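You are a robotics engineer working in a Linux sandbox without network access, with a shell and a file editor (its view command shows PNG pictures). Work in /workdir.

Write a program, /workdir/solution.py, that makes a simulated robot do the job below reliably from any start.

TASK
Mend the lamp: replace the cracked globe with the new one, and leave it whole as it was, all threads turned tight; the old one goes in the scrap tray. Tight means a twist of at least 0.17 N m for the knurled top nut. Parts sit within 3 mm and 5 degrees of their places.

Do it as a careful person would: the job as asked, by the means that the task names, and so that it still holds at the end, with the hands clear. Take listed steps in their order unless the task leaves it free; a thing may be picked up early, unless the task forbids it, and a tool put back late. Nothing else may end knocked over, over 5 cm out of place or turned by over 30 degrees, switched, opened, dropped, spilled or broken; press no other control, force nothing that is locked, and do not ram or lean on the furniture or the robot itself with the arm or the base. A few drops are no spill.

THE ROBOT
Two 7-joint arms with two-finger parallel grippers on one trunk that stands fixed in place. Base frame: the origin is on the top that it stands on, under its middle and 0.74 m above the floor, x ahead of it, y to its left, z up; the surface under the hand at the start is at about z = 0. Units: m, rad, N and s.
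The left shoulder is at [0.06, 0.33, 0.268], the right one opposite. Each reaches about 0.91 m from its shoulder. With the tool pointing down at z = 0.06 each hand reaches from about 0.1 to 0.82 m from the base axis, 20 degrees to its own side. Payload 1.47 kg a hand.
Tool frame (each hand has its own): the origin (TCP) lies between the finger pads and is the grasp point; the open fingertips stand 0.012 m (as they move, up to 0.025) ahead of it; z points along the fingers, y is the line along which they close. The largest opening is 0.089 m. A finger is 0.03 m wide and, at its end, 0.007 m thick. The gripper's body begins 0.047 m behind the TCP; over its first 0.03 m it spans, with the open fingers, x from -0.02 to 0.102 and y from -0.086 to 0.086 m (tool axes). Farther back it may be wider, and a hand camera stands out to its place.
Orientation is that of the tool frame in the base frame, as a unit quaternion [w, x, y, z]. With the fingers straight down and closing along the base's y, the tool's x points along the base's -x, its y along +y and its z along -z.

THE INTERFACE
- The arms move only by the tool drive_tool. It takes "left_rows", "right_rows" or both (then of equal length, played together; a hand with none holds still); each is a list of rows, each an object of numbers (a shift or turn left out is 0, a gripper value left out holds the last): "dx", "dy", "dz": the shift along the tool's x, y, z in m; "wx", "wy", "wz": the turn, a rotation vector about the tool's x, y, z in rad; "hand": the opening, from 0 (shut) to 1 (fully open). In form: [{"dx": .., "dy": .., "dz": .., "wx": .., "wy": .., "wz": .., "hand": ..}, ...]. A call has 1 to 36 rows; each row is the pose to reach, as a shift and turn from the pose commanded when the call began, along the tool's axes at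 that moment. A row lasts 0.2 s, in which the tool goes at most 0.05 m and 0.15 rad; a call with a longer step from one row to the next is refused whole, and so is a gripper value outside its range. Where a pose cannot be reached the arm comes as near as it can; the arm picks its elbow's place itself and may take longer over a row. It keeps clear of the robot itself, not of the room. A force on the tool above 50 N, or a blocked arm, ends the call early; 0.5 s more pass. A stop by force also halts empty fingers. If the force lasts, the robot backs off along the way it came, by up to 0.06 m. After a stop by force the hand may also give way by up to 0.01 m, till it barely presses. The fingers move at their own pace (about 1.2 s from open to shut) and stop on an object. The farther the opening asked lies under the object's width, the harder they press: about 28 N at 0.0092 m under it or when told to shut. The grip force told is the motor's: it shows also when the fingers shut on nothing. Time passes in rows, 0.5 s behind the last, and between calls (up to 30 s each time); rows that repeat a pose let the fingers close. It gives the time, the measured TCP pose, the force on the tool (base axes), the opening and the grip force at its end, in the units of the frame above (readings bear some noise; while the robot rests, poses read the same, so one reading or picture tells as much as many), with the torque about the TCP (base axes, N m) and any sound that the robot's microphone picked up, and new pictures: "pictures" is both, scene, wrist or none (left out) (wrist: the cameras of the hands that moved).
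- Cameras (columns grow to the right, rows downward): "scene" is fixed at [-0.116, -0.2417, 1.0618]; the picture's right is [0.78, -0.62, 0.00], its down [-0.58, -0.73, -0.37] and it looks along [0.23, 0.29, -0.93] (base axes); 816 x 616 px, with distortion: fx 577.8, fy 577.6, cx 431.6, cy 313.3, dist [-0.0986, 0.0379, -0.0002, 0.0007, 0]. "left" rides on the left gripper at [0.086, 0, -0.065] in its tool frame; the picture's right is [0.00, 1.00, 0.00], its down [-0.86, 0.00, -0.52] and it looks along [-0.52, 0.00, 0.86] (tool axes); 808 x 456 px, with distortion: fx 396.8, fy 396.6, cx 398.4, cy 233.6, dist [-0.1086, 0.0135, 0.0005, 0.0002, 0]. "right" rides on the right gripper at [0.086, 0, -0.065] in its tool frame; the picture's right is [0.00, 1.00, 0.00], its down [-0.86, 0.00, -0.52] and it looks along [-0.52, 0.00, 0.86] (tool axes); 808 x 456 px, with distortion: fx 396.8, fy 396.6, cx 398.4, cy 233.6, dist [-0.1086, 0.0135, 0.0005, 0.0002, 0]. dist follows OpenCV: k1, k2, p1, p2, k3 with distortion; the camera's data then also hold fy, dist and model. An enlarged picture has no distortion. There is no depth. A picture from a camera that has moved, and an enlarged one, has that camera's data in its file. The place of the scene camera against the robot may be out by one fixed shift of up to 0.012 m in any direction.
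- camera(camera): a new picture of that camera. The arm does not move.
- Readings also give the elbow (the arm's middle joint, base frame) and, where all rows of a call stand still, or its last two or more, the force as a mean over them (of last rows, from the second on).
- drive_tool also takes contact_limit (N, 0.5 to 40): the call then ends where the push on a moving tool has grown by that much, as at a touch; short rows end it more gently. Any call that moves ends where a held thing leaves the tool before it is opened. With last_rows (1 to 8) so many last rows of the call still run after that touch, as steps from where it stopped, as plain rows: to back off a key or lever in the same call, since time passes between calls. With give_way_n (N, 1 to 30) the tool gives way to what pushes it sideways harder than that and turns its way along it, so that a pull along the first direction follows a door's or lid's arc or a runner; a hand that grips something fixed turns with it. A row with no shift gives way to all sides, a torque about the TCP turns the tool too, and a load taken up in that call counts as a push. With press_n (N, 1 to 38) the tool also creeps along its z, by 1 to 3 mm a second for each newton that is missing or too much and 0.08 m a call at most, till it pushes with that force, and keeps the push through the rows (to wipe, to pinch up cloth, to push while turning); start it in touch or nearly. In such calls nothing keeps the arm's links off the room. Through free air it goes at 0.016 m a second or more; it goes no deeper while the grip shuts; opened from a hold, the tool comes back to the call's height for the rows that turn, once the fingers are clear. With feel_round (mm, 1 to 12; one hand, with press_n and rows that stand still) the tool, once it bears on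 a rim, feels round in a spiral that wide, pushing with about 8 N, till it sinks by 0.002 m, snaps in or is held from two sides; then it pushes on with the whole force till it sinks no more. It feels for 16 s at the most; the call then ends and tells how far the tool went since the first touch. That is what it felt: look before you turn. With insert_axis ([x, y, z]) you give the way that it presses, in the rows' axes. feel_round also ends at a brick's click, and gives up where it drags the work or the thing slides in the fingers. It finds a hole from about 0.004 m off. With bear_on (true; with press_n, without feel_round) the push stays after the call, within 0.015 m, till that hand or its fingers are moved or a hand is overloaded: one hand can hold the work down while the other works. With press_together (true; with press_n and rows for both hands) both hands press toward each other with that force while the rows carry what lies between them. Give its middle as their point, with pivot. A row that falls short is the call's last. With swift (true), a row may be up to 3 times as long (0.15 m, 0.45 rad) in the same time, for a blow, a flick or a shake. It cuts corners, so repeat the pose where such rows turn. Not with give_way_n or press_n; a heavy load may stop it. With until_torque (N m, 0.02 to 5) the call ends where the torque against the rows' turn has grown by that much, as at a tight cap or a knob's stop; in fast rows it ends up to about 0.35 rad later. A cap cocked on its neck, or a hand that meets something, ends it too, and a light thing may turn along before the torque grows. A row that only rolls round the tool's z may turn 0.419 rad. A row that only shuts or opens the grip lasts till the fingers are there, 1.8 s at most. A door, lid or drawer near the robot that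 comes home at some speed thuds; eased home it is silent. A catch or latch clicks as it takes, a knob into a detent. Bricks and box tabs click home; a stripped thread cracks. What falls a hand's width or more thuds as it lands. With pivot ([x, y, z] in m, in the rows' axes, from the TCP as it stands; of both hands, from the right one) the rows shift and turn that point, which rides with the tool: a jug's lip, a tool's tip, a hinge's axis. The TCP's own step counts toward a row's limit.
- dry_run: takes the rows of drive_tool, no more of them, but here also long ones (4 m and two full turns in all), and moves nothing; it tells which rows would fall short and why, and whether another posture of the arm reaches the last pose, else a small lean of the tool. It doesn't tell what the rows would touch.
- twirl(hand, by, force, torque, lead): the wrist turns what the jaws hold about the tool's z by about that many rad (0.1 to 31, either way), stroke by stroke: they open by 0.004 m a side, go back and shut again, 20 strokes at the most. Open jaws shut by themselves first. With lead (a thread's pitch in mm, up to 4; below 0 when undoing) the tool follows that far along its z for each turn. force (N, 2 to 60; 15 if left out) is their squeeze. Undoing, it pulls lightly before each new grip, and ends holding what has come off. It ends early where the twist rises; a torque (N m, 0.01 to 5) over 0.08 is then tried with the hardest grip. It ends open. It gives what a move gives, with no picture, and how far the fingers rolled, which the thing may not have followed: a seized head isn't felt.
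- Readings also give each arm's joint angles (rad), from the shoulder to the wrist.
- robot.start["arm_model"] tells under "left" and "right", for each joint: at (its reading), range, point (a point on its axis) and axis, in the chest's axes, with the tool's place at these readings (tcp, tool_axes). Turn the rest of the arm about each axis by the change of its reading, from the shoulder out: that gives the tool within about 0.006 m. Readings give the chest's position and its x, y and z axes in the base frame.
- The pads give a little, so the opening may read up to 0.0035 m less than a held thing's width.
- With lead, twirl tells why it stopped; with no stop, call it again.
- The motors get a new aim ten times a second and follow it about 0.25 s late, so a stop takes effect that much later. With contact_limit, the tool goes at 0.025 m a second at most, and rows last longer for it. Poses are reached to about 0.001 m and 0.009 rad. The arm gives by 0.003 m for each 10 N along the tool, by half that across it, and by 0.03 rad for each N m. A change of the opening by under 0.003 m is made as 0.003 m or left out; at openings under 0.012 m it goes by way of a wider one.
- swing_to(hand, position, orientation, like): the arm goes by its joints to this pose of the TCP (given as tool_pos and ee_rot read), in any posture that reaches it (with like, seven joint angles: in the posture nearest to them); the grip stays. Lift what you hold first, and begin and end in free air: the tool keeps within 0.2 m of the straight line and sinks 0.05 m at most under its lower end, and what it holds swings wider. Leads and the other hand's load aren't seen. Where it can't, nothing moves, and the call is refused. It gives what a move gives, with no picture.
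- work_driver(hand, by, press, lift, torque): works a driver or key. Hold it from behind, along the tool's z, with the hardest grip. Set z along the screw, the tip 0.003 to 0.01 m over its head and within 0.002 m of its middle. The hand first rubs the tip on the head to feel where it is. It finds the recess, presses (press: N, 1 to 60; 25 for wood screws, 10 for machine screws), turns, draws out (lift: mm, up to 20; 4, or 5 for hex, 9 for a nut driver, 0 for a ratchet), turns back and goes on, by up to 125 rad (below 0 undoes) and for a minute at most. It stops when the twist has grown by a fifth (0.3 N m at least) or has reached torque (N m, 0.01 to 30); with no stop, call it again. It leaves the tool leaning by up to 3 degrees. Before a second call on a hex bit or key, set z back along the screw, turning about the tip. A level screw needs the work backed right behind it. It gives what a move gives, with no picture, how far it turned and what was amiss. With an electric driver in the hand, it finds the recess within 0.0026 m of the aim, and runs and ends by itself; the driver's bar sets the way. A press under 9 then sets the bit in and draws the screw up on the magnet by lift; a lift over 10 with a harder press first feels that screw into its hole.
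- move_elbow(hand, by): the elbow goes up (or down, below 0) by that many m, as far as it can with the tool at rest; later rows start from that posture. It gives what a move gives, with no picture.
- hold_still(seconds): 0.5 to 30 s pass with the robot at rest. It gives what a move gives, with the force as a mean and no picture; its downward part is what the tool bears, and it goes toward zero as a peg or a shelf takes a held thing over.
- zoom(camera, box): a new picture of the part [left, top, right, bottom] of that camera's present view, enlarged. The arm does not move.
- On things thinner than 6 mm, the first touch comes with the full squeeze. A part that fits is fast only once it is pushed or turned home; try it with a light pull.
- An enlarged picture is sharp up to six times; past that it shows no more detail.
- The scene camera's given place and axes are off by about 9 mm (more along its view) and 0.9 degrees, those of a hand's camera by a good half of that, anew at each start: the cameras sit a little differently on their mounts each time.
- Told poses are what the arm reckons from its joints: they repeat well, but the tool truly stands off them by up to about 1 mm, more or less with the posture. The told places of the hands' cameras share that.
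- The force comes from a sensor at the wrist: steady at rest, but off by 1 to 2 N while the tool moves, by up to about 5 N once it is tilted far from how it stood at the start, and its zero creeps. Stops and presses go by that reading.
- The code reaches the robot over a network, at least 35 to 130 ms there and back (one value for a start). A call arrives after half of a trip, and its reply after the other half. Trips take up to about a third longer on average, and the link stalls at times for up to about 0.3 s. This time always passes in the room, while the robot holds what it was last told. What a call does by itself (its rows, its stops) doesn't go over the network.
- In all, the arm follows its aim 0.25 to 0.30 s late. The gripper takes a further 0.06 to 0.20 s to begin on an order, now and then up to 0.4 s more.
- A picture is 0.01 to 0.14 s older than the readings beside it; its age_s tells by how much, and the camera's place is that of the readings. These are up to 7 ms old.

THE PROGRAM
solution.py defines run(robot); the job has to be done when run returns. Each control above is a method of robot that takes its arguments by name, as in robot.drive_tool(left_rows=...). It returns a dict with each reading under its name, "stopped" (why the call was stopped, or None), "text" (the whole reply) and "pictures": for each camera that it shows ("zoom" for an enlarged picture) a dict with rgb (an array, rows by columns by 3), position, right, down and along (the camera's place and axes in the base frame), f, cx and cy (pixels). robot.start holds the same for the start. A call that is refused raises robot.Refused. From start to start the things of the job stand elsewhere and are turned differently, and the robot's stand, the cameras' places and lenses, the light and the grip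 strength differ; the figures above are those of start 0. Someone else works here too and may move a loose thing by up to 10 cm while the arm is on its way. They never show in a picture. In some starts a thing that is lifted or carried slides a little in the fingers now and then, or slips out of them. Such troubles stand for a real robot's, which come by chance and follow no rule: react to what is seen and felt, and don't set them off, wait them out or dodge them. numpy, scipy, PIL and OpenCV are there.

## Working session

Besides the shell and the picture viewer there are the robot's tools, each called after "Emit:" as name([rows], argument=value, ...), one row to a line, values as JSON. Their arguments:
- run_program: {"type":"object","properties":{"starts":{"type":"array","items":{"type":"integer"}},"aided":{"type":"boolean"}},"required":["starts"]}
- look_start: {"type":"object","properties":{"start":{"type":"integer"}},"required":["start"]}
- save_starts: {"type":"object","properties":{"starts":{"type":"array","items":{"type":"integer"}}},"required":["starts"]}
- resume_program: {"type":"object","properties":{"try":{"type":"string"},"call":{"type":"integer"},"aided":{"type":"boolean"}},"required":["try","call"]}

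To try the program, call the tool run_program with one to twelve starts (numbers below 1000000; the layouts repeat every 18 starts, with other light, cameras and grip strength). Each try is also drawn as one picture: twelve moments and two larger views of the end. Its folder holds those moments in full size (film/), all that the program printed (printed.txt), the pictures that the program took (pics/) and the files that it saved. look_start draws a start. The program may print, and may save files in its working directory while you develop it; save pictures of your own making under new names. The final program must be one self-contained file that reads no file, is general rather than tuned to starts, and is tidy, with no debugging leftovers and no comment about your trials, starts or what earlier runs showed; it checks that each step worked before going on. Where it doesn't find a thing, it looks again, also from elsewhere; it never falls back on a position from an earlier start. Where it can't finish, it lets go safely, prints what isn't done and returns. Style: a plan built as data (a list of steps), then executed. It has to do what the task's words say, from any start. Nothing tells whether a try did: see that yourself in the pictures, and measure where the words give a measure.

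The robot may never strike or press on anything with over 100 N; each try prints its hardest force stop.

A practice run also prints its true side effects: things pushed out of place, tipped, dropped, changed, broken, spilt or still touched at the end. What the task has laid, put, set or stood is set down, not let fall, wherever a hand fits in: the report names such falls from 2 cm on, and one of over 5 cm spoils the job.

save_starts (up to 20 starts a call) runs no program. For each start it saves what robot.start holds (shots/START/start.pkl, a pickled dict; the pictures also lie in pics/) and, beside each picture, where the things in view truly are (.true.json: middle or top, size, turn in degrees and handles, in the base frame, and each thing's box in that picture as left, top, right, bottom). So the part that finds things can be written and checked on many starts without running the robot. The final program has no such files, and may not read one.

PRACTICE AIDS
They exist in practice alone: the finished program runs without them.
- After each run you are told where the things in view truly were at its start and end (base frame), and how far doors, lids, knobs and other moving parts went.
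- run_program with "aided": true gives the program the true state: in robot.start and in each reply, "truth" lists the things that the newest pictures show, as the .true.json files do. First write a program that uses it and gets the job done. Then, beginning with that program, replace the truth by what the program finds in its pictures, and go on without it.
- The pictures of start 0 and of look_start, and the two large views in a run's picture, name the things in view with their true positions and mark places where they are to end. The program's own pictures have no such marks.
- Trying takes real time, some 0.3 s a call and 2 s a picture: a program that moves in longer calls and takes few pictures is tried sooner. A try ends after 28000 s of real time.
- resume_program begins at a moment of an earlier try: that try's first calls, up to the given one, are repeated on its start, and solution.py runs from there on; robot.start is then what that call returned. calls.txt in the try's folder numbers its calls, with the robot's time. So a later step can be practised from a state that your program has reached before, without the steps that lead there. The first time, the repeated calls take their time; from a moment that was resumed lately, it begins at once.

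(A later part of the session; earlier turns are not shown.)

```bash
cd /workdir && cat src/e_chain.py src/f_room.py src/g_route.py
```

```text
# ---------------------------------------------------------------- the arm's build

def balls(a, b, radius):
    """Balls (x, y, z, radius) that fill a capsule."""
    count = int(np.ceil(np.linalg.norm(np.subtract(b, a)) / max(0.9 * radius, 0.012))) + 1
    return np.c_[np.linspace(a, b, count), np.full(count, radius)]


# Capsules of the right arm with all joints at zero, from its base: (link, end, end, radius). The left is its mirror.
LINKS = [(0, (0, 0, .03), (0, 0, .16), .057), (1, (0, 0, .21), (0, 0, .268), .052),
         (2, (0, .078, .268), (0, .078, .38), .05), (2, (0, .03, .385), (0, 0, .45), .05),
         (3, (.015, 0, .5), (.052, 0, .56), .048), (4, (.052, -.058, .56), (-.025, -.058, .645), .045),
         (4, (-.025, 0, .65), (-.025, 0, .77), .043), (5, (-.025, -.03, .8), (-.025, -.06, .84), .035),
         (5, (-.025, -.055, .87), (-.025, -.055, .905), .038), (6, (-.025, 0, .903), (-.06, 0, .903), .044),
         (6, (-.101, 0, .89), (-.101, 0, .99), .043)]
# The gripper's body, knuckles, side box and camera, in the tool frame.
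GRIPPER = np.vstack([balls((0, -.022, -.115), (0, .022, -.115), .036), balls((0, -.028, -.08), (0, .028, -.08), .03),
                     balls((0, -.066, -.06), (0, .066, -.06), .021), balls((-.04, 0, -.12), (-.04, 0, -.095), .023),
                     balls((.055, 0, -.087), (.088, 0, -.072), .019)])
MAST = np.vstack([balls((0, 0, .02), (0, 0, .06), .047), balls((.04, 0, .1), (-.08, 0, .1), .032),
                  balls((0, 0, .13), (-.115, 0, .55), .024), balls((-.12, 0, .58), (-.16, 0, .78), .035),
                  balls((-.138, -.02, .85), (-.138, .02, .85), .048)])


def finger_balls(width):
    tip = fingertip(width)
    return np.array([(x, side * (width / 2 + out), tip - back, radius) for side in (-1, 1) for x in (-0.008, 0.008)
                     for out, back, radius in ((0.004, 0.008, 0.008), (0.007, 0.024, 0.01), (0.012, 0.043, 0.014))])


def body_balls(body):
    """Balls that about fill a small body."""
    radius = min(0.45 * body.radius, body.height / 2)
    heights = np.linspace(radius, body.height - radius, 3)
    centres = body.rings([body.radius - 0.8 * radius] * 3, heights)[:, ::3].reshape(-1, 3)
    return np.c_[centres, np.full(len(centres), radius)]


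class Chain:
    """One arm's kinematics, for many postures at a time."""

    def __init__(self, start, side):
        model = start['arm_model'][side]
        chest, origin = np.array(start['chest axes'], float).T, np.array(start['chest position'], float)
        self.at, self.limits = np.array(model['at'], float), np.array(model['range'], float).T
        self.points, self.axes = np.array(model['point']) @ chest.T + origin, unit(np.array(model['axis']) @ chest.T)
        self.tcp, self.tool = chest @ model['tcp'] + origin, chest @ np.array(model['tool_axes']).T
        self.base, self.sense = self.points[0] * [1, 1, 0], np.sign(self.axes[0, 2])
        self.skews = np.cross(np.eye(3), self.axes[:, None])
        turns, shifts = self.frames(np.zeros((1, 7)))
        parts = [(link, balls(a, b, radius)) for link, a, b, radius in LINKS]
        self.link = np.concatenate([[link] * len(part) for link, part in parts])
        self.balls = np.vstack([part for _, part in parts])
        placed = self.balls[:, :3] * [1, self.sense, 1] + self.base - shifts[0, self.link]
        self.balls[:, :3] = np.einsum('bji,bj->bi', turns[0, self.link], placed)

    def frames(self, q):
        """Turn and shift of each link from where it stood in the model."""
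        angle = (q - self.at)[..., None, None]
        own = np.eye(3) + np.sin(angle) * self.skews + (1 - np.cos(angle)) * (self.skews @ self.skews)
        turns, shifts = [np.tile(np.eye(3), (len(q), 1, 1))], [np.zeros((len(q), 3))]
        for i, point in enumerate(self.points):
            turns.append(turns[-1] @ own[:, i])
            shifts.append(shifts[-1] + (turns[-2] - turns[-1]) @ point)
        return np.stack(turns, 1), np.stack(shifts, 1)

    def pose(self, q):
        turns, shifts = self.frames(q)
        return turns[:, 7] @ self.tcp + shifts[:, 7], turns[:, 7] @ self.tool

    def bulk(self, q, extra):
        """Centres and radii of the balls of the arm, the gripper and the extra ones (tool frame), and their links."""
        turns, shifts = self.frames(q)
        hand = np.vstack([GRIPPER, extra])
        points = np.vstack([self.balls[:, :3], self.tcp + hand[:, :3] @ self.tool.T])
        link = np.r_[self.link, [7] * len(hand)]
        return np.einsum('nbij,bj->nbi', turns[:, link], points) + shifts[:, link], np.r_[self.balls[:, 3], hand[:, 3]], link

    def motion(self, q):
        """The tool's place and axes, and how each joint shifts and turns it (turns weighed by 0.3 m)."""
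        turns, shifts = self.frames(q)
        tcp, tool = turns[:, 7] @ self.tcp + shifts[:, 7], turns[:, 7] @ self.tool
        spins = np.einsum('njab,jb->nja', turns[:, :7], self.axes)
        levers = tcp[:, None] - np.einsum('njab,jb->nja', turns[:, :7], self.points) - shifts[:, :7]
        return tcp, tool, np.concatenate([np.cross(spins, levers), 0.3 * spins], 2)

    def solve(self, q, position, axes, rounds=5, any_roll=False):
        """Moves the postures to a tool pose by the least joint motion; returns them and which have got there."""
        for _ in range(rounds + 1):
            tcp, tool, rates = self.motion(q)
            if any_roll:
                twist = np.cross(tool[..., 2], axes[..., 2])
            else:
                twist = Rotation.from_matrix(axes @ tool.transpose(0, 2, 1)).as_rotvec()
            miss = np.c_[position - tcp, 0.3 * twist]
            step = (rates @ np.linalg.solve(rates.transpose(0, 2, 1) @ rates + 1e-4 * np.eye(6), miss[..., None]))[..., 0]
            q = np.clip(q + step / np.maximum(1, abs(step).max(1, keepdims=True) / 0.5), *self.limits)
        return q, (np.linalg.norm(miss, axis=1) < 5e-4) & (np.sum(tool[..., 2] * axes[..., 2], -1) > 0.9)

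# ---------------------------------------------------------------- the room

CELL = 0.015
GRID = np.stack(np.meshgrid(*(np.arange(low, high, CELL) for low, high in ((-0.7, 1.1), (-1.2, 1.2), (0, 0.31))),
                            indexing='ij'), -1)


def field_at(field, points):
    index = np.moveaxis(points[..., :field.ndim] - GRID[0, 0, 0, :field.ndim], -1, 0) / CELL
    return ndimage.map_coordinates(field, index, order=1, mode='nearest')


def hull_of(points):
    """The cells of the ground that lie in the convex hull of the points."""
    index = np.round((points[:, 1::-1] - GRID[0, 0, 0, 1::-1]) / CELL).astype(np.int32)
    return cv2.fillConvexPoly(np.zeros(GRID.shape[:2], np.uint8), cv2.convexHull(index), 1) > 0


class Room:
    """What the pictures tell of the space over the bench: a ray that ends on wood has met nothing on its way.
    Walls are of wood too, so the ground is trusted only near the things, the places and the robot's points."""

    def __init__(self, views, things, places, robot):
        free, barred = np.zeros((2,) + GRID.shape[:3], bool)
        for view in views:
            wood, clear = (view.colours[WOOD] > 0.5).astype(np.uint8), view.clear * view.roomy
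            wood = cv2.morphologyEx(wood, cv2.MORPH_CLOSE, np.ones((7, 7), np.uint8)) * clear
            unknown = np.ones_like(wood)
            for thing in things:
                for _, points in thing.patches():
                    view.fill(unknown, points, 0)
            pixels, depth = view.pixels(GRID), view.depth(GRID)
            doubt = np.where(depth > 0.05, view.doubt * view.f / np.maximum(depth, 0.05), np.inf)
            inward = [view.sample(cv2.distanceTransform(mask, cv2.DIST_L2, 3), pixels)
                      for mask in (wood, clear - wood, unknown)]
            free |= inward[0] > 0.4 * doubt
            barred |= (inward[1] > 2) & (inward[2] > 1.5 * doubt)
        trusted = np.vstack([places] + [thing.foot for thing in things])
        beyond = [ndimage.distance_transform_edt(~hull_of(x)) * CELL for x in (trusted, np.vstack([trusted, robot]))]
        self.trust = np.maximum(0.16 - beyond[0], 0.08 - beyond[1])
        self.bare = ndimage.distance_transform_edt(free[..., 0]) * CELL - CELL / 2
        bench = hull_of(np.vstack([GRID[self.bare > 0.04][:, 0], trusted]))
        clutter = barred & ~free
        clutter &= ndimage.binary_opening(clutter[..., 0] & bench, np.ones((3, 3)))[..., None]
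        clutter[0, 0, 0] = True
        self.clutter = (ndimage.distance_transform_edt(~clutter) - ndimage.distance_transform_edt(clutter)) * CELL

    def gaps(self, points):
        """How far these points are from the clutter, and from the end of the trusted ground."""
        clutter = field_at(self.clutter, points) + np.maximum(points[..., 2] - GRID[0, 0, -1, 2], 0)
        return clutter, field_at(self.trust, points)

# ---------------------------------------------------------------- planning (costs are in seconds)

BLOCKED = 1000.0
OWN_ROOM, ELBOW_ROOM = 0.21, 0.035  # taken to be free round an arm's base; kept free between the arms


def strain(gap, margin=0.05):
    return 20 * np.maximum(1 - gap / margin, 0) ** 2


def duration(a, b):
    move = abs(a - b)
    return move.max(-1) + 0.4 * move[..., :6].sum(-1)


def ball_gap(centres, radii, others, other_radii):
    """The least gap between two sets of balls, for each posture."""
    square = np.sum(centres ** 2, -1)[..., None] + np.sum(others ** 2, -1)[..., None, :] \
        - 2 * centres @ np.swapaxes(others, -1, -2)
    return (np.sqrt(np.maximum(square, 0)) - radii[:, None] - other_radii).min((-1, -2))


class Planner:
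    """Finds postures and routes for one arm with what it holds (extra: balls in the tool frame).
    Of the rest of the robot, the fixed balls bar the way, and the yielding ones make way at a cost."""

    def __init__(self, chain, extra, room, things, fixed, yielding, shunned):
        self.chain, self.extra, self.room, self.things = chain, extra, room, things
        self.fixed, self.yielding, self.shunned = fixed, yielding, np.reshape(shunned, (-1, 7))

    def crowding(self, q, target=None):
        """What it costs to be in these postures. With a target, the hand may touch that thing and the bench."""
        centres, radii, link = self.chain.bulk(q, self.extra)
        moving, wary = link >= 2, (link >= 2) & ((link < 7) | (target is None))
        fixed, yielding = (ball_gap(centres[:, moving], radii[moving], x[:, :3], x[:, 3]) for x in (self.fixed, self.yielding))
        gaps = [fixed, (centres[:, wary, 2] - radii[wary]).min(1)]
        for outer, inner in ((link == 7, link <= 3), ((link == 5) | (link == 6), link <= 2)):
            gaps.append(ball_gap(centres[:, outer], radii[outer], centres[:, inner], radii[inner]))
        for name, thing in self.things.items():
            which = wary if name == target else moving
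            x, y, z = np.moveaxis(centres[:, which], -1, 0)
            for at_x, at_y, radius, bottom, top in thing.drums():
                aside = np.maximum(np.hypot(x - at_x, y - at_y) - radius, 0)
                gaps.append((np.hypot(aside, z - np.clip(z, bottom, top)) - radii[which]).min(1))
        gap = np.min(gaps, 0)
        clutter, ground = self.room.gaps(centres[:, moving])
        ground = np.maximum(ground, OWN_ROOM - apart(centres[:, moving], self.chain.base))
        clutter, ground = ((x - radii[moving]).min(1) for x in (clutter, ground))
        return BLOCKED * (gap < 0.004) + strain(gap) + strain(clutter) \
            + np.interp(ground, (-0.3, -0.02, 0.03), (60, 22, 0)) + 12 * ramp(yielding, ELBOW_ROOM + 0.02, ELBOW_ROOM)

    def awkwardness(self, q):
        """The cost of working near joint limits, near full stretch, or as in a posture that has failed."""
        spare = np.minimum(q - self.chain.limits[0], self.chain.limits[1] - q).min(1)
        agility = np.linalg.svd(self.chain.motion(q)[2], compute_uv=False)[:, -1]
        return strain(spare, 0.45) + strain(agility, 0.11) + BLOCKED * (agility < 0.025) + self.ill_fame(q)

    def ill_fame(self, q):
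        return 20 * np.sum(abs(q[:, None] - self.shunned).max(2) < 0.35, 1)

    def glide(self, q, position, roll=0.0, target=None):
        """Follows a straight move of the tool, with a roll, from these postures: its cost and the postures on the way."""
        start, axes = self.chain.pose(q)
        count = int(np.ceil(max(np.linalg.norm(position - start, axis=1).max() / 0.06, abs(roll) / 0.5, 1)))
        steps, lost = [q], np.zeros(len(q), bool)
        for share in np.arange(1, count + 1) / count:
            q, reached = self.chain.solve(q, start + share * (position - start), axes @ turned(share * roll * UP))
            steps.append(q)
            lost |= ~reached
        cost = np.max([self.crowding(step, target) + self.awkwardness(step) for step in steps], 0)
        return cost + BLOCKED * lost, np.stack(steps, 1)

    def stations(self, place, low, high, target=None, roll=0.0, aside=0.0):
        """Ways to work up and down over a place, with a roll at the low end and a step aside at the top.
        Returns their costs and their postures (station, step, joint), which run from the top down."""
        chain, bottom = self.chain, np.r_[place[:2], low]
        seeds = np.random.default_rng(0).uniform(*(0.7 * chain.limits + 0.3 * chain.limits.mean(0)), (160, 7))
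        seeds[:, 0] = chain.sense * np.arctan2(*(bottom - chain.base)[1::-1])
        seeds[:60, 1:6] = [-0.3, 0, 2, 0, 1.3] + 0.5 * seeds[:60, 1:6] * [0, 1, 0, 0, 0]
        q, reached = chain.solve(seeds, bottom, DOWNWARD, rounds=30, any_roll=True)
        reached &= (abs(q[:, 4]) < 1.4) & (q[:, 5] > 0)
        if not reached.any():
            return np.array([10 * BLOCKED]), chain.at[None, None]
        q = q[reached] * ([1] * 6 + [0])
        q = q[np.sort(np.unique(np.round(q / 0.3), axis=0, return_index=True)[1])]
        middles = np.arange(-6, 7) * 0.4 * (1 - abs(roll) / 5.5)
        q = (q[:, None] + np.outer(middles, np.eye(7)[6])).reshape(-1, 7)
        cost = self.crowding(q, target) + self.awkwardness(q) + 2 * abs(q[:, [2, 4]]).sum(1)
        q = q[np.argsort(cost)[:130]]
        if roll:
            q = self.glide(q, bottom, -roll / 2, target)[1][:, -1]
        cost, column = self.glide(q, np.r_[place[:2], high], 0.0, target)
        rolling, sweep = self.glide(q, bottom, roll, target)
        top, axes = chain.pose(column[:, -1])
        stepping, step = self.glide(column[:, -1], top - aside * axes[..., 0], 0.0, target)
        cost = np.max([cost, rolling, stepping], 0) + 0.5 * abs(q[:, [2, 4]]).sum(1)
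        return cost, np.concatenate([column[:, ::-1], sweep, step[:, -1:]], 1)

    def hindrance(self, start, goals):
        """How much worse the direct way to each goal is than its ends; bounded, as there may be a way round."""
        ways = np.array([self.crowding(step) for step in np.linspace(start, goals, 9)])
        return np.minimum(ways.max(0) - ways[[0, -1]].max(0), 20)

    def leg_costs(self, starts, goals):
        counts = np.ceil(duration(starts, goals) / 0.16).astype(int) + 1
        q = np.vstack([np.linspace(a, b, n + 2)[1:-1] for a, b, n in zip(starts, goals, counts)])
        cost = np.concatenate([self.crowding(chunk) for chunk in np.array_split(q, len(q) // 150 + 1)])
        lean = 1 + self.chain.pose(q)[1][:, 2, 2]
        cost += self.ill_fame(q) + 60 * lean + BLOCKED * (lean > 0.2)
        return np.array([leg.max() + 0.1 * leg.sum() for leg in np.split(cost, np.cumsum(counts)[:-1])]) \
            + duration(starts, goals) + 1

    def route(self, start, goal):
        """The cheapest way found from one posture to another, as its cost and the postures to go by."""
        best = self.leg_costs(start[None], goal[None])[0], [start, goal]
        fair = duration(start, goal) + 4 + 2 * self.crowding(np.array([start, goal])).max()
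        for spread in (0.3, 0.7):
            if best[0] < fair + 20 * (spread > 0.5):
                break
            chance = np.random.default_rng(len(self.shunned))
            vias = start + np.outer(np.linspace(0, 1, 120), goal - start) + spread * chance.normal(size=(120, 7))
            places = self.chain.pose(vias)[0]
            places[:, 2] = np.clip(places[:, 2], 0.4, 0.55)
            vias[::2] = self.chain.solve(vias[::2], places[::2], DOWNWARD, any_roll=True)[0]
            vias = np.clip(vias, self.chain.limits[0] + 0.15, self.chain.limits[1] - 0.15)
            detour = self.crowding(vias) + 0.5 * self.awkwardness(vias) + duration(start, vias) + duration(vias, goal)
            nodes = np.vstack([start, vias[np.argsort(detour)[:int(12 + 20 * spread)]], goal])
            costs, pairs = np.zeros((len(nodes), len(nodes))), np.triu_indices(len(nodes), 1)
            costs[pairs] = self.leg_costs(nodes[pairs[0]], nodes[pairs[1]])
            total, before = dijkstra(costs, directed=False, indices=len(nodes) - 1, return_predecessors=True)
            order = [0]
            while before[order[-1]] >= 0:
                order.append(before[order[-1]])
            if total[0] < best[0]:
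                best = total[0], list(nodes[order])
        return best
```

```bash
cd /workdir && cat src/h_arm.py src/i_job.py
```

```text
# ---------------------------------------------------------------- an arm

FULL_OPENING = 0.089
GIVE = 0.0006  # how far the commanded pose lies beyond the tool for each newton of a press
ROW_KEYS = ('dx', 'dy', 'dz', 'wx', 'wy', 'wz')


class Slipped(Trouble):
    """The shut fingers are empty."""


class Refusal(Trouble):
    """The robot would not make a move."""


class Arm:
    """Moves one arm, and keeps the name of the part it last shut on (gripped) and of the one it carries (load),
    with that one's body in the tool frame (held)."""

    def __init__(self, robot, readings, side):
        self.robot, self.readings, self.side = robot, readings, side
        self.chain = Chain(robot.start, side)
        self.aim, self.opening = self.pose, self.width
        self.gripped, self.load, self.held, self.shunned = None, None, None, []

    def reading(self, name):
        return np.array(self.readings[f'{self.side}_{name}'], float)

    @property
    def pose(self):
        return self.reading('tool_pos'), Rotation.from_quat(np.roll(self.reading('ee_rot'), -1)).as_matrix()

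    @property
    def posture(self):
        return self.reading('joint angles')

    @property
    def width(self):
        return float(self.reading('grip_width'))

    @property
    def has_lost(self):
        return self.opening == 0 and self.width < PARTS[self.gripped].width - 0.006

    @property
    def holding(self):
        position, axes = self.pose
        return part_at(self.load, position + axes @ self.held.foot, axes @ self.held.axis)

    def hold(self, name, body):
        position, axes = self.pose
        self.load, self.held = name, part_at(name, (body.foot - position) @ axes, body.axis @ axes)

    def extra_balls(self):
        return np.vstack([finger_balls(self.width)] + ([body_balls(self.held)] if self.load else []))

    def bulk(self):
        centres, radii, link = self.chain.bulk(self.posture[None], self.extra_balls())
        return np.c_[centres[0], radii], link

    def call(self, control, **arguments):
        """Makes a call and keeps track of the commanded pose (aim); tells whether a limit asked for ended it."""
        try:
            reply = getattr(self.robot, control)(**arguments)
        except self.robot.Refused as refusal:
            raise Refusal(f'the {self.side} arm refused a move: {refusal}')
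        self.readings.update(reply)
        (position, axes), (wanted, wanted_axes), stopped = self.pose, self.aim, reply['stopped'] or ''
        if 'measured' in stopped:
            self.aim = self.pose
        elif stopped or 'press_n' in arguments:
            depth = GIVE * max(self.reading('ft_force')[2], 0) * ('press_n' in arguments)
            self.aim = np.r_[wanted[:2], position[2] - depth], wanted_axes @ turned(roll_between(wanted_axes, axes) * UP)
        if self.has_lost:
            raise Slipped(f'the {self.gripped} is not in the fingers')
        if stopped and 'asked' not in stopped:
            raise Trouble(f'the {self.side} arm was stopped: {stopped}')
        return bool(stopped)

    def play(self, moves, **options):
        """Plays rows of shifts and turns from the commanded pose."""
        rows = [dict(zip(ROW_KEYS, map(float, move)), hand=self.opening / FULL_OPENING) for move in moves]
        position, axes = self.aim
        self.aim = position + axes @ moves[-1][:3], axes @ turned(moves[-1][3:])
        return self.call('drive_tool', **{f'{self.side}_rows': rows}, **options)

    def check_arrival(self):
        (position, axes), (wanted, wanted_axes) = self.pose, self.aim
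        if np.linalg.norm(position - wanted) > 0.006 or np.linalg.norm(axes - wanted_axes) > 0.07:
            self.aim = self.pose
            self.shunned.append(self.posture)
            raise Trouble(f'the {self.side} arm fell short')
        if abs(position[2] - wanted[2]) > 0.0012:
            self.aim = np.r_[wanted[:2], position[2]], wanted_axes

    def drive(self, position, axes=None, step=0.04, **options):
        start, start_axes = self.aim
        turn = Rotation.from_matrix(start_axes.T @ (start_axes if axes is None else axes)).as_rotvec()
        count = int(min(36, 1 + max(np.linalg.norm(position - start) / step, np.linalg.norm(turn) / 0.13)))
        stopped = self.play(np.outer(np.arange(1, count + 1) / count, np.r_[(position - start) @ start_axes, turn]),
                            **options)
        if not options:
            self.check_arrival()
        return stopped

    def rise_to(self, height, **options):
        return self.drive(np.r_[self.aim[0][:2], height], **options)

    def settle(self, position, axes):
        """Corrects the free hand if it measures far from the pose given."""
        if np.linalg.norm(self.pose[0] - position) > 0.0012 or np.linalg.norm(self.pose[1] - axes) > 0.025:
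            self.aim = self.pose
            self.drive(position, axes)

    def roll(self, angle, advance=0.0, pauses=0, step=0.4, **options):
        """Rolls about the tool's z and advances along it, after some rows at rest."""
        shares = np.r_[np.zeros(pauses), np.linspace(0, 1, int(abs(angle) / step) + 2)[1:]]
        return self.play(np.outer(shares, [0, 0, advance, 0, 0, angle]), **options)

    def bear(self, force, turn=0.0):
        """A small step that brings the force on the gripping tool toward the one given, with a roll."""
        shift = (self.reading('ft_force') - force) * GIVE * [0.2, 0.2, 0.6]
        shift -= 0.3 * shift[2] * unit((self.chain.base - self.aim[0]) * [1, 1, 0])
        self.play([np.r_[shift @ self.aim[1], 0, 0, turn]])

    def set_jaws(self, opening):
        self.opening = opening
        self.play(np.zeros((1, 6)))

    def shut_on(self, name):
        self.gripped = name
        self.set_jaws(0.0)
        if abs(self.width - PARTS[name].width) > 0.004:
            raise Trouble(f'the fingers did not shut well on the {name}')

    def swing(self, goal):
        """Goes by the joints, in pieces along which the tool neither strays nor sinks much."""
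        line = np.linspace(self.posture, goal, 25)
        places, axes = self.chain.pose(line)
        first, longest = 0, len(line)
        while first < len(line) - 1:
            for last in range(min(first + longest, len(line) - 1), first, -1):
                piece = places[first:last + 1]
                stray = piece - np.linspace(piece[0], piece[-1], len(piece))
                if np.linalg.norm(stray, axis=1).max() < 0.12 and piece[:, 2].min() > piece[[0, -1], 2].min() - 0.03:
                    break
            quaternion = np.roll(Rotation.from_matrix(axes[last]).as_quat(), 1)
            try:
                self.call('swing_to', hand=self.side, position=places[last].tolist(), orientation=quaternion.tolist(),
                          like=line[last].tolist())
            except Refusal:
                longest = (last - first) // 2
                if longest > 2:
                    continue
                self.shunned.append(line[last])
                raise
            self.aim, first = (places[last], axes[last]), last
            self.check_arrival()
            planned, taken = self.chain.bulk(np.array([line[last], self.posture]), finger_balls(self.width))[0]
            if np.linalg.norm(taken - planned, axis=1).max() > 0.05 or abs(self.posture - line[last]).max() > 1:
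                raise Trouble(f'the {self.side} arm took another posture than planned')

# ---------------------------------------------------------------- the job

Station = namedtuple('Station', 'arm cost postures')
TRAVEL_HEIGHT = 0.34
FIRST_FIT = (30, 20, 12, 8, 5, 2.5, 2, 1.5, 1.5)
ON_BENCH = np.array([0.01, 0.01, 0, 0, 0, 0])
LAID_OUT = ('lamp', 'tray', 'new globe')


class Moved(Trouble):
    """A thing is not where it was thought to be, so the step is planned anew."""


class Workshop:
    """Knows where things are, looks at them, and brings a hand over them."""

    def __init__(self, robot):
        self.robot, self.readings = robot, dict(robot.start)
        self.arms = [Arm(robot, self.readings, side) for side in ('left', 'right')]
        self.first_places = [place for arm in self.arms for place in (arm.chain.base, arm.pose[0])]
        self.first_bulk = np.vstack([arm.bulk()[0][:, :3] for arm in self.arms])
        self.stack, self.things, self.mounts = ['cracked globe', 'shade', 'cowl', 'top nut'], {}, {}
        self.cameras = list(robot.start['pictures'])
        self.views = [self.look(camera, picture=robot.start['pictures'][camera]) for camera in self.cameras]
        self.room = None

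    def other(self, arm):
        return self.arms[arm is self.arms[0]]

    def restack(self, stack):
        self.stack, self.things['lamp'] = stack, lamp_with(stack, self.things['lamp'].foot)

    # ---- looking

    def look(self, camera, focus=None, picture=None):
        view = View(picture or self.robot.camera(camera=camera)['pictures'][camera], self.mounts.get(camera))
        within = np.inf if focus is None else view.depth(focus.middle)
        view.cover_balls(MAST[:, :3], MAST[:, 3], within)
        for arm in self.arms:
            bulk, link = arm.bulk()
            if arm.side == camera:
                view.cover_fingers(*arm.pose, arm.width, 0.002 if camera in self.mounts else 0.012)
                bulk = bulk[link < 5]
            view.cover_balls(bulk[:, :3], bulk[:, 3] + 0.004, within)
        return view

    def keep_views(self, camera, views):
        """Adds to the views that the room is mapped from, and corrects all by what is known of the cameras."""
        self.cameras, self.views = self.cameras + [camera] * len(views), self.views + views
        for camera, view in zip(self.cameras, self.views):
            view.remount(self.mounts.get(camera))

    def map_room(self):
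        self.room = Room(self.views, self.things.values(), self.first_places, self.first_bulk)

    def matches(self, name, views, centre, reach, least=0.2):
        """Places where the views show that thing, best first, leaving out those that another thing takes up."""
        centre = centre * [1, 1, 0]
        if name == 'tray':
            bodies = [Tray(centre, yaw) for yaw in np.linspace(0, np.pi, 4 if reach > 0.3 else 10, endpoint=False)]
        else:
            bodies = [lamp_with(self.stack, centre) if name == 'lamp' else part_at(name, centre)]
        taken = [self.things[other] for other in ('lamp', 'tray') if other in self.things and other != name]
        return [body for score, body in search(views, bodies, reach) if score > least
                and all(apart(body.foot, other.foot) > 0.6 * other.radius + 0.7 * body.radius for other in taken)]

    def find(self, name, views):
        """Searches the whole bench for a thing, and tells whether the views show it. The room was mapped while
        the lamp was whole, so a match for one of its parts within clutter is taken for a picture of that part."""
        for body in self.matches(name, views, np.array([0.3, 0, 0]), 0.75, 0.3):
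            if name in LAID_OUT or self.room.gaps(body.foot[None])[0][0] > 0:
                self.things[name] = body
                return True
        return False

    def look_round(self, name, arm=None):
        """New views from all cameras, and all round that arm's hand, with the other things masked."""
        views = [self.look(camera) for camera in ('scene', 'left', 'right')]
        views += self.look_about(arm, [arm.aim[0]] * 2) if arm else []
        for view, other in itertools.product(views, set(self.things) - {name}):
            view.cover_body(self.things[other])
        return views

    def look_about(self, arm, places, target=None):
        """Takes the hand to these places in turn, each time rolled to face a new way; returns its views from there."""
        planner, rolls, facings, views = self.planner(arm, alone=False), np.arange(-7, 8) * 0.35, [0.0], []
        for place in places:
            costs = [planner.glide(arm.posture[None], place, roll, target)[0][0] for roll in rolls]
            novelty = np.arccos(np.cos(np.subtract.outer(facings[-1] + rolls, facings))).min(1)
            roll = rolls[np.argmin(costs - 8 * novelty)]
            facings.append(facings[-1] + roll)
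            arm.drive(place, arm.aim[1] @ turned(roll * UP))
            views.append(self.look(arm.side, self.things.get(target)))
        return views

    def hunt(self, name, views):
        """Searches for a thing in the views given, then from one lookout after another."""
        if self.find(name, views):
            return
        if self.room is None:
            self.map_room()
        hubs = [self.things[key].foot for key in dict.fromkeys((name, 'lamp')) if key in self.things]
        hubs.append(np.mean(self.first_places, 0))
        for place in hubs + [hubs[0] + np.r_[0.22 * way, 0] for way in CIRCLE[::4]]:
            station = min((self.station(arm, place, 0.44, [0.45], None) for arm in self.arms), key=lambda s: s.cost)
            if station.cost < 40:
                self.travel(station)
                if self.find(name, self.look_round(name, station.arm)):
                    return
        raise Trouble(f'the {name} is nowhere to be seen')

    def sight(self, arm, name, view=None):
        """Finds a thing under the hand exactly, looking again while it shifts; says so if it has moved far."""
        first = self.things[name]
        for _ in range(5):
            thought = self.things[name]
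            view = view or self.look(arm.side, thought)
            seen = self.make_out(arm, name, view)
            if seen is None:
                self.rise(arm)
                self.hunt(name, self.look_round(name))
                raise Moved(f'the {name} was not under the hand')
            self.things[name] = seen
            if arm.side not in self.mounts and name != 'tray' and apart(seen.foot, first.foot) < 0.06:
                self.calibrate(arm, name, view)
                raise Moved(f'the {arm.side} camera is set')
            if apart(seen.foot, first.foot) > 0.025:
                raise Moved(f'the {name} stands elsewhere')
            if apart(seen.foot, thought.foot) < (0.012 if name == 'tray' else 0.004):
                return view
            view = None
        raise Moved(f'the {name} does not stand still')

    def make_out(self, arm, name, view):
        thought, hiding = self.things[name], [arm.holding] if arm.load else []
        if name == 'tray' or arm.side not in self.mounts:
            for body in hiding:
                view.cover_body(body)
            return next(iter(self.matches(name, [view], thought.foot, 0.15)), None)
        body, _, found = fit([view], thought, ON_BENCH, hiding, FIRST_FIT[2:])
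        if found > 0.5:
            return body
        fits = [fit([view], match, ON_BENCH, hiding, FIRST_FIT[1:])
                for match in self.matches(name, [view], thought.foot, 0.15)[:3]]
        body, _, found = max(fits + [(body, None, found)], key=lambda result: result[2])
        return body if found > 0.3 else None

    def calibrate(self, arm, name, first_view):
        """Finds how the hand's camera is mounted, from looks at one thing with the hand rolled to and fro."""
        thing, top = self.things[name], arm.aim[0]
        low = np.r_[thing.foot[:2], max(thing.foot[2] + thing.height + 0.05, top[2] - 0.17)]
        views = [first_view] + self.look_about(arm, (low, top), name)
        thing, mount, found = fit(views, thing, 2 * ON_BENCH, (), FIRST_FIT, np.zeros(6))
        if found < 0.3:
            raise Trouble(f'the {name} does not show clearly')
        self.things[name], self.mounts[arm.side] = thing, mount
        self.keep_views(arm.side, views)
        self.map_room()

    # ---- getting there

    def planner(self, arm, alone=True, extra=None):
        """A planner for the arm; alone, it reckons that the other arm will make way."""
        (bulk, link), base = self.other(arm).bulk(), self.other(arm).chain.base
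        fixed = np.vstack([bulk[link < 2], balls(base + 0.3 * UP, base + 0.42 * UP, 0.06)]) if alone else bulk
        return Planner(arm.chain, arm.extra_balls() if extra is None else extra, self.room, self.things,
                       np.vstack([MAST, fixed]), bulk[link >= 2], arm.shunned)

    def station(self, arm, place, low, highs, target, rolls=(0.0,), extra=None, coming_from=None, aside=0.0):
        """The best way for an arm to work over a place; the first of the heights and rolls are the ones liked best."""
        planner, best = self.planner(arm, extra=extra), Station(arm, np.inf, None)
        posture = arm.posture if coming_from is None else coming_from
        for roll, high in itertools.product(rolls, highs):
            makeshift = 12 * abs(roll - rolls[0]) + 60 * (highs[0] - high)
            if makeshift < best.cost - 8:
                costs, postures = planner.stations(place, low, high, target, roll, aside)
                costs += makeshift + duration(posture, postures[:, 0]) + planner.hindrance(posture, postures[:, 0])
                if costs.min() < best.cost:
                    best = Station(arm, costs.min(), postures[costs.argmin()])
        return best

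    def travel(self, station):
        """Brings the arm to the top of a station, the other arm making way if it has to."""
        arm, goal = station.arm, station.postures[0]
        if station.cost >= BLOCKED:
            raise Trouble('the place is out of reach')
        cost, route = self.planner(arm).route(arm.posture, goal)
        try:
            if cost >= BLOCKED:
                raise Trouble('no clear way was found')
            needed = np.vstack([np.linspace(a, b, 8) for a, b in zip(route, route[1:])] + [station.postures])
            centres, radii, _ = arm.chain.bulk(needed, arm.extra_balls())
            self.make_way(self.other(arm), centres.reshape(-1, 3), np.tile(radii, len(needed)))
            for posture in route[1:]:
                arm.swing(posture)
        except Slipped:
            raise
        except Trouble:
            arm.shunned.append(goal)
            raise

    def make_way(self, arm, needed, needed_radii):
        def gap(postures, others=needed, other_radii=needed_radii, first_link=2):
            centres, radii, link = arm.chain.bulk(postures, arm.extra_balls())
            far = link >= first_link
            return np.array([ball_gap(row[far], radii[far], others, other_radii) for row in centres])

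        present = gap(arm.posture[None])[0]
        if present > ELBOW_ROOM:
            return
        planner, chain = self.planner(arm, alone=False), arm.chain
        bearing, reach, height = np.array(list(itertools.product(np.arange(-2.6, 2.7, 0.2), (0.28, 0.42), (0.4, 0.55)))).T
        postures = np.tile([0, -0.3, 0, 2, 0, 1.3, np.clip(arm.posture[6], -2.3, 2.3)], (len(bearing), 1))
        postures[:, 0] = chain.sense * bearing
        places = chain.base + np.c_[reach * np.cos(bearing), reach * np.sin(bearing), height]
        postures = chain.solve(postures, places, DOWNWARD, rounds=10, any_roll=True)[0]
        gaps = gap(postures)
        costs = planner.crowding(postures) + 2 * strain(gaps, 0.25) + BLOCKED * (gaps < 0.01) + duration(arm.posture, postures)
        over_things = np.array([np.r_[thing.foot[:2], z] for thing in self.things.values() for z in (0.42, 0.56)])
        costs += 15 * ramp(gap(postures, over_things, 0.1, 4), 0.1, 0)
        for k in np.argsort(costs)[:5]:
            if 0.01 < present > gaps[k] - 0.01:
                return
            cost, route = planner.route(arm.posture, postures[k])
            if max(cost, costs[k]) < BLOCKED:
                for posture in route[1:]:
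                    arm.swing(posture)
                return
        raise Trouble(f'the {arm.side} arm cannot make way')

    def rise(self, arm):
        """Takes the hand straight up toward the height for travel, as far as it goes with ease."""
        place, planner = arm.aim[0], self.planner(arm, alone=False)
        heights = np.arange(TRAVEL_HEIGHT, place[2] - 0.005, -0.01)
        if len(heights) > 1:
            places = place + np.outer(heights - place[2], UP)
            postures = planner.glide(np.tile(arm.posture, (len(heights), 1)), places)[1][:, -1]
            heights = arm.chain.pose(postures)[0][:, 2]
            arm.rise_to(heights[np.argmin(planner.crowding(postures) + planner.awkwardness(postures) - 200 * heights)])
```

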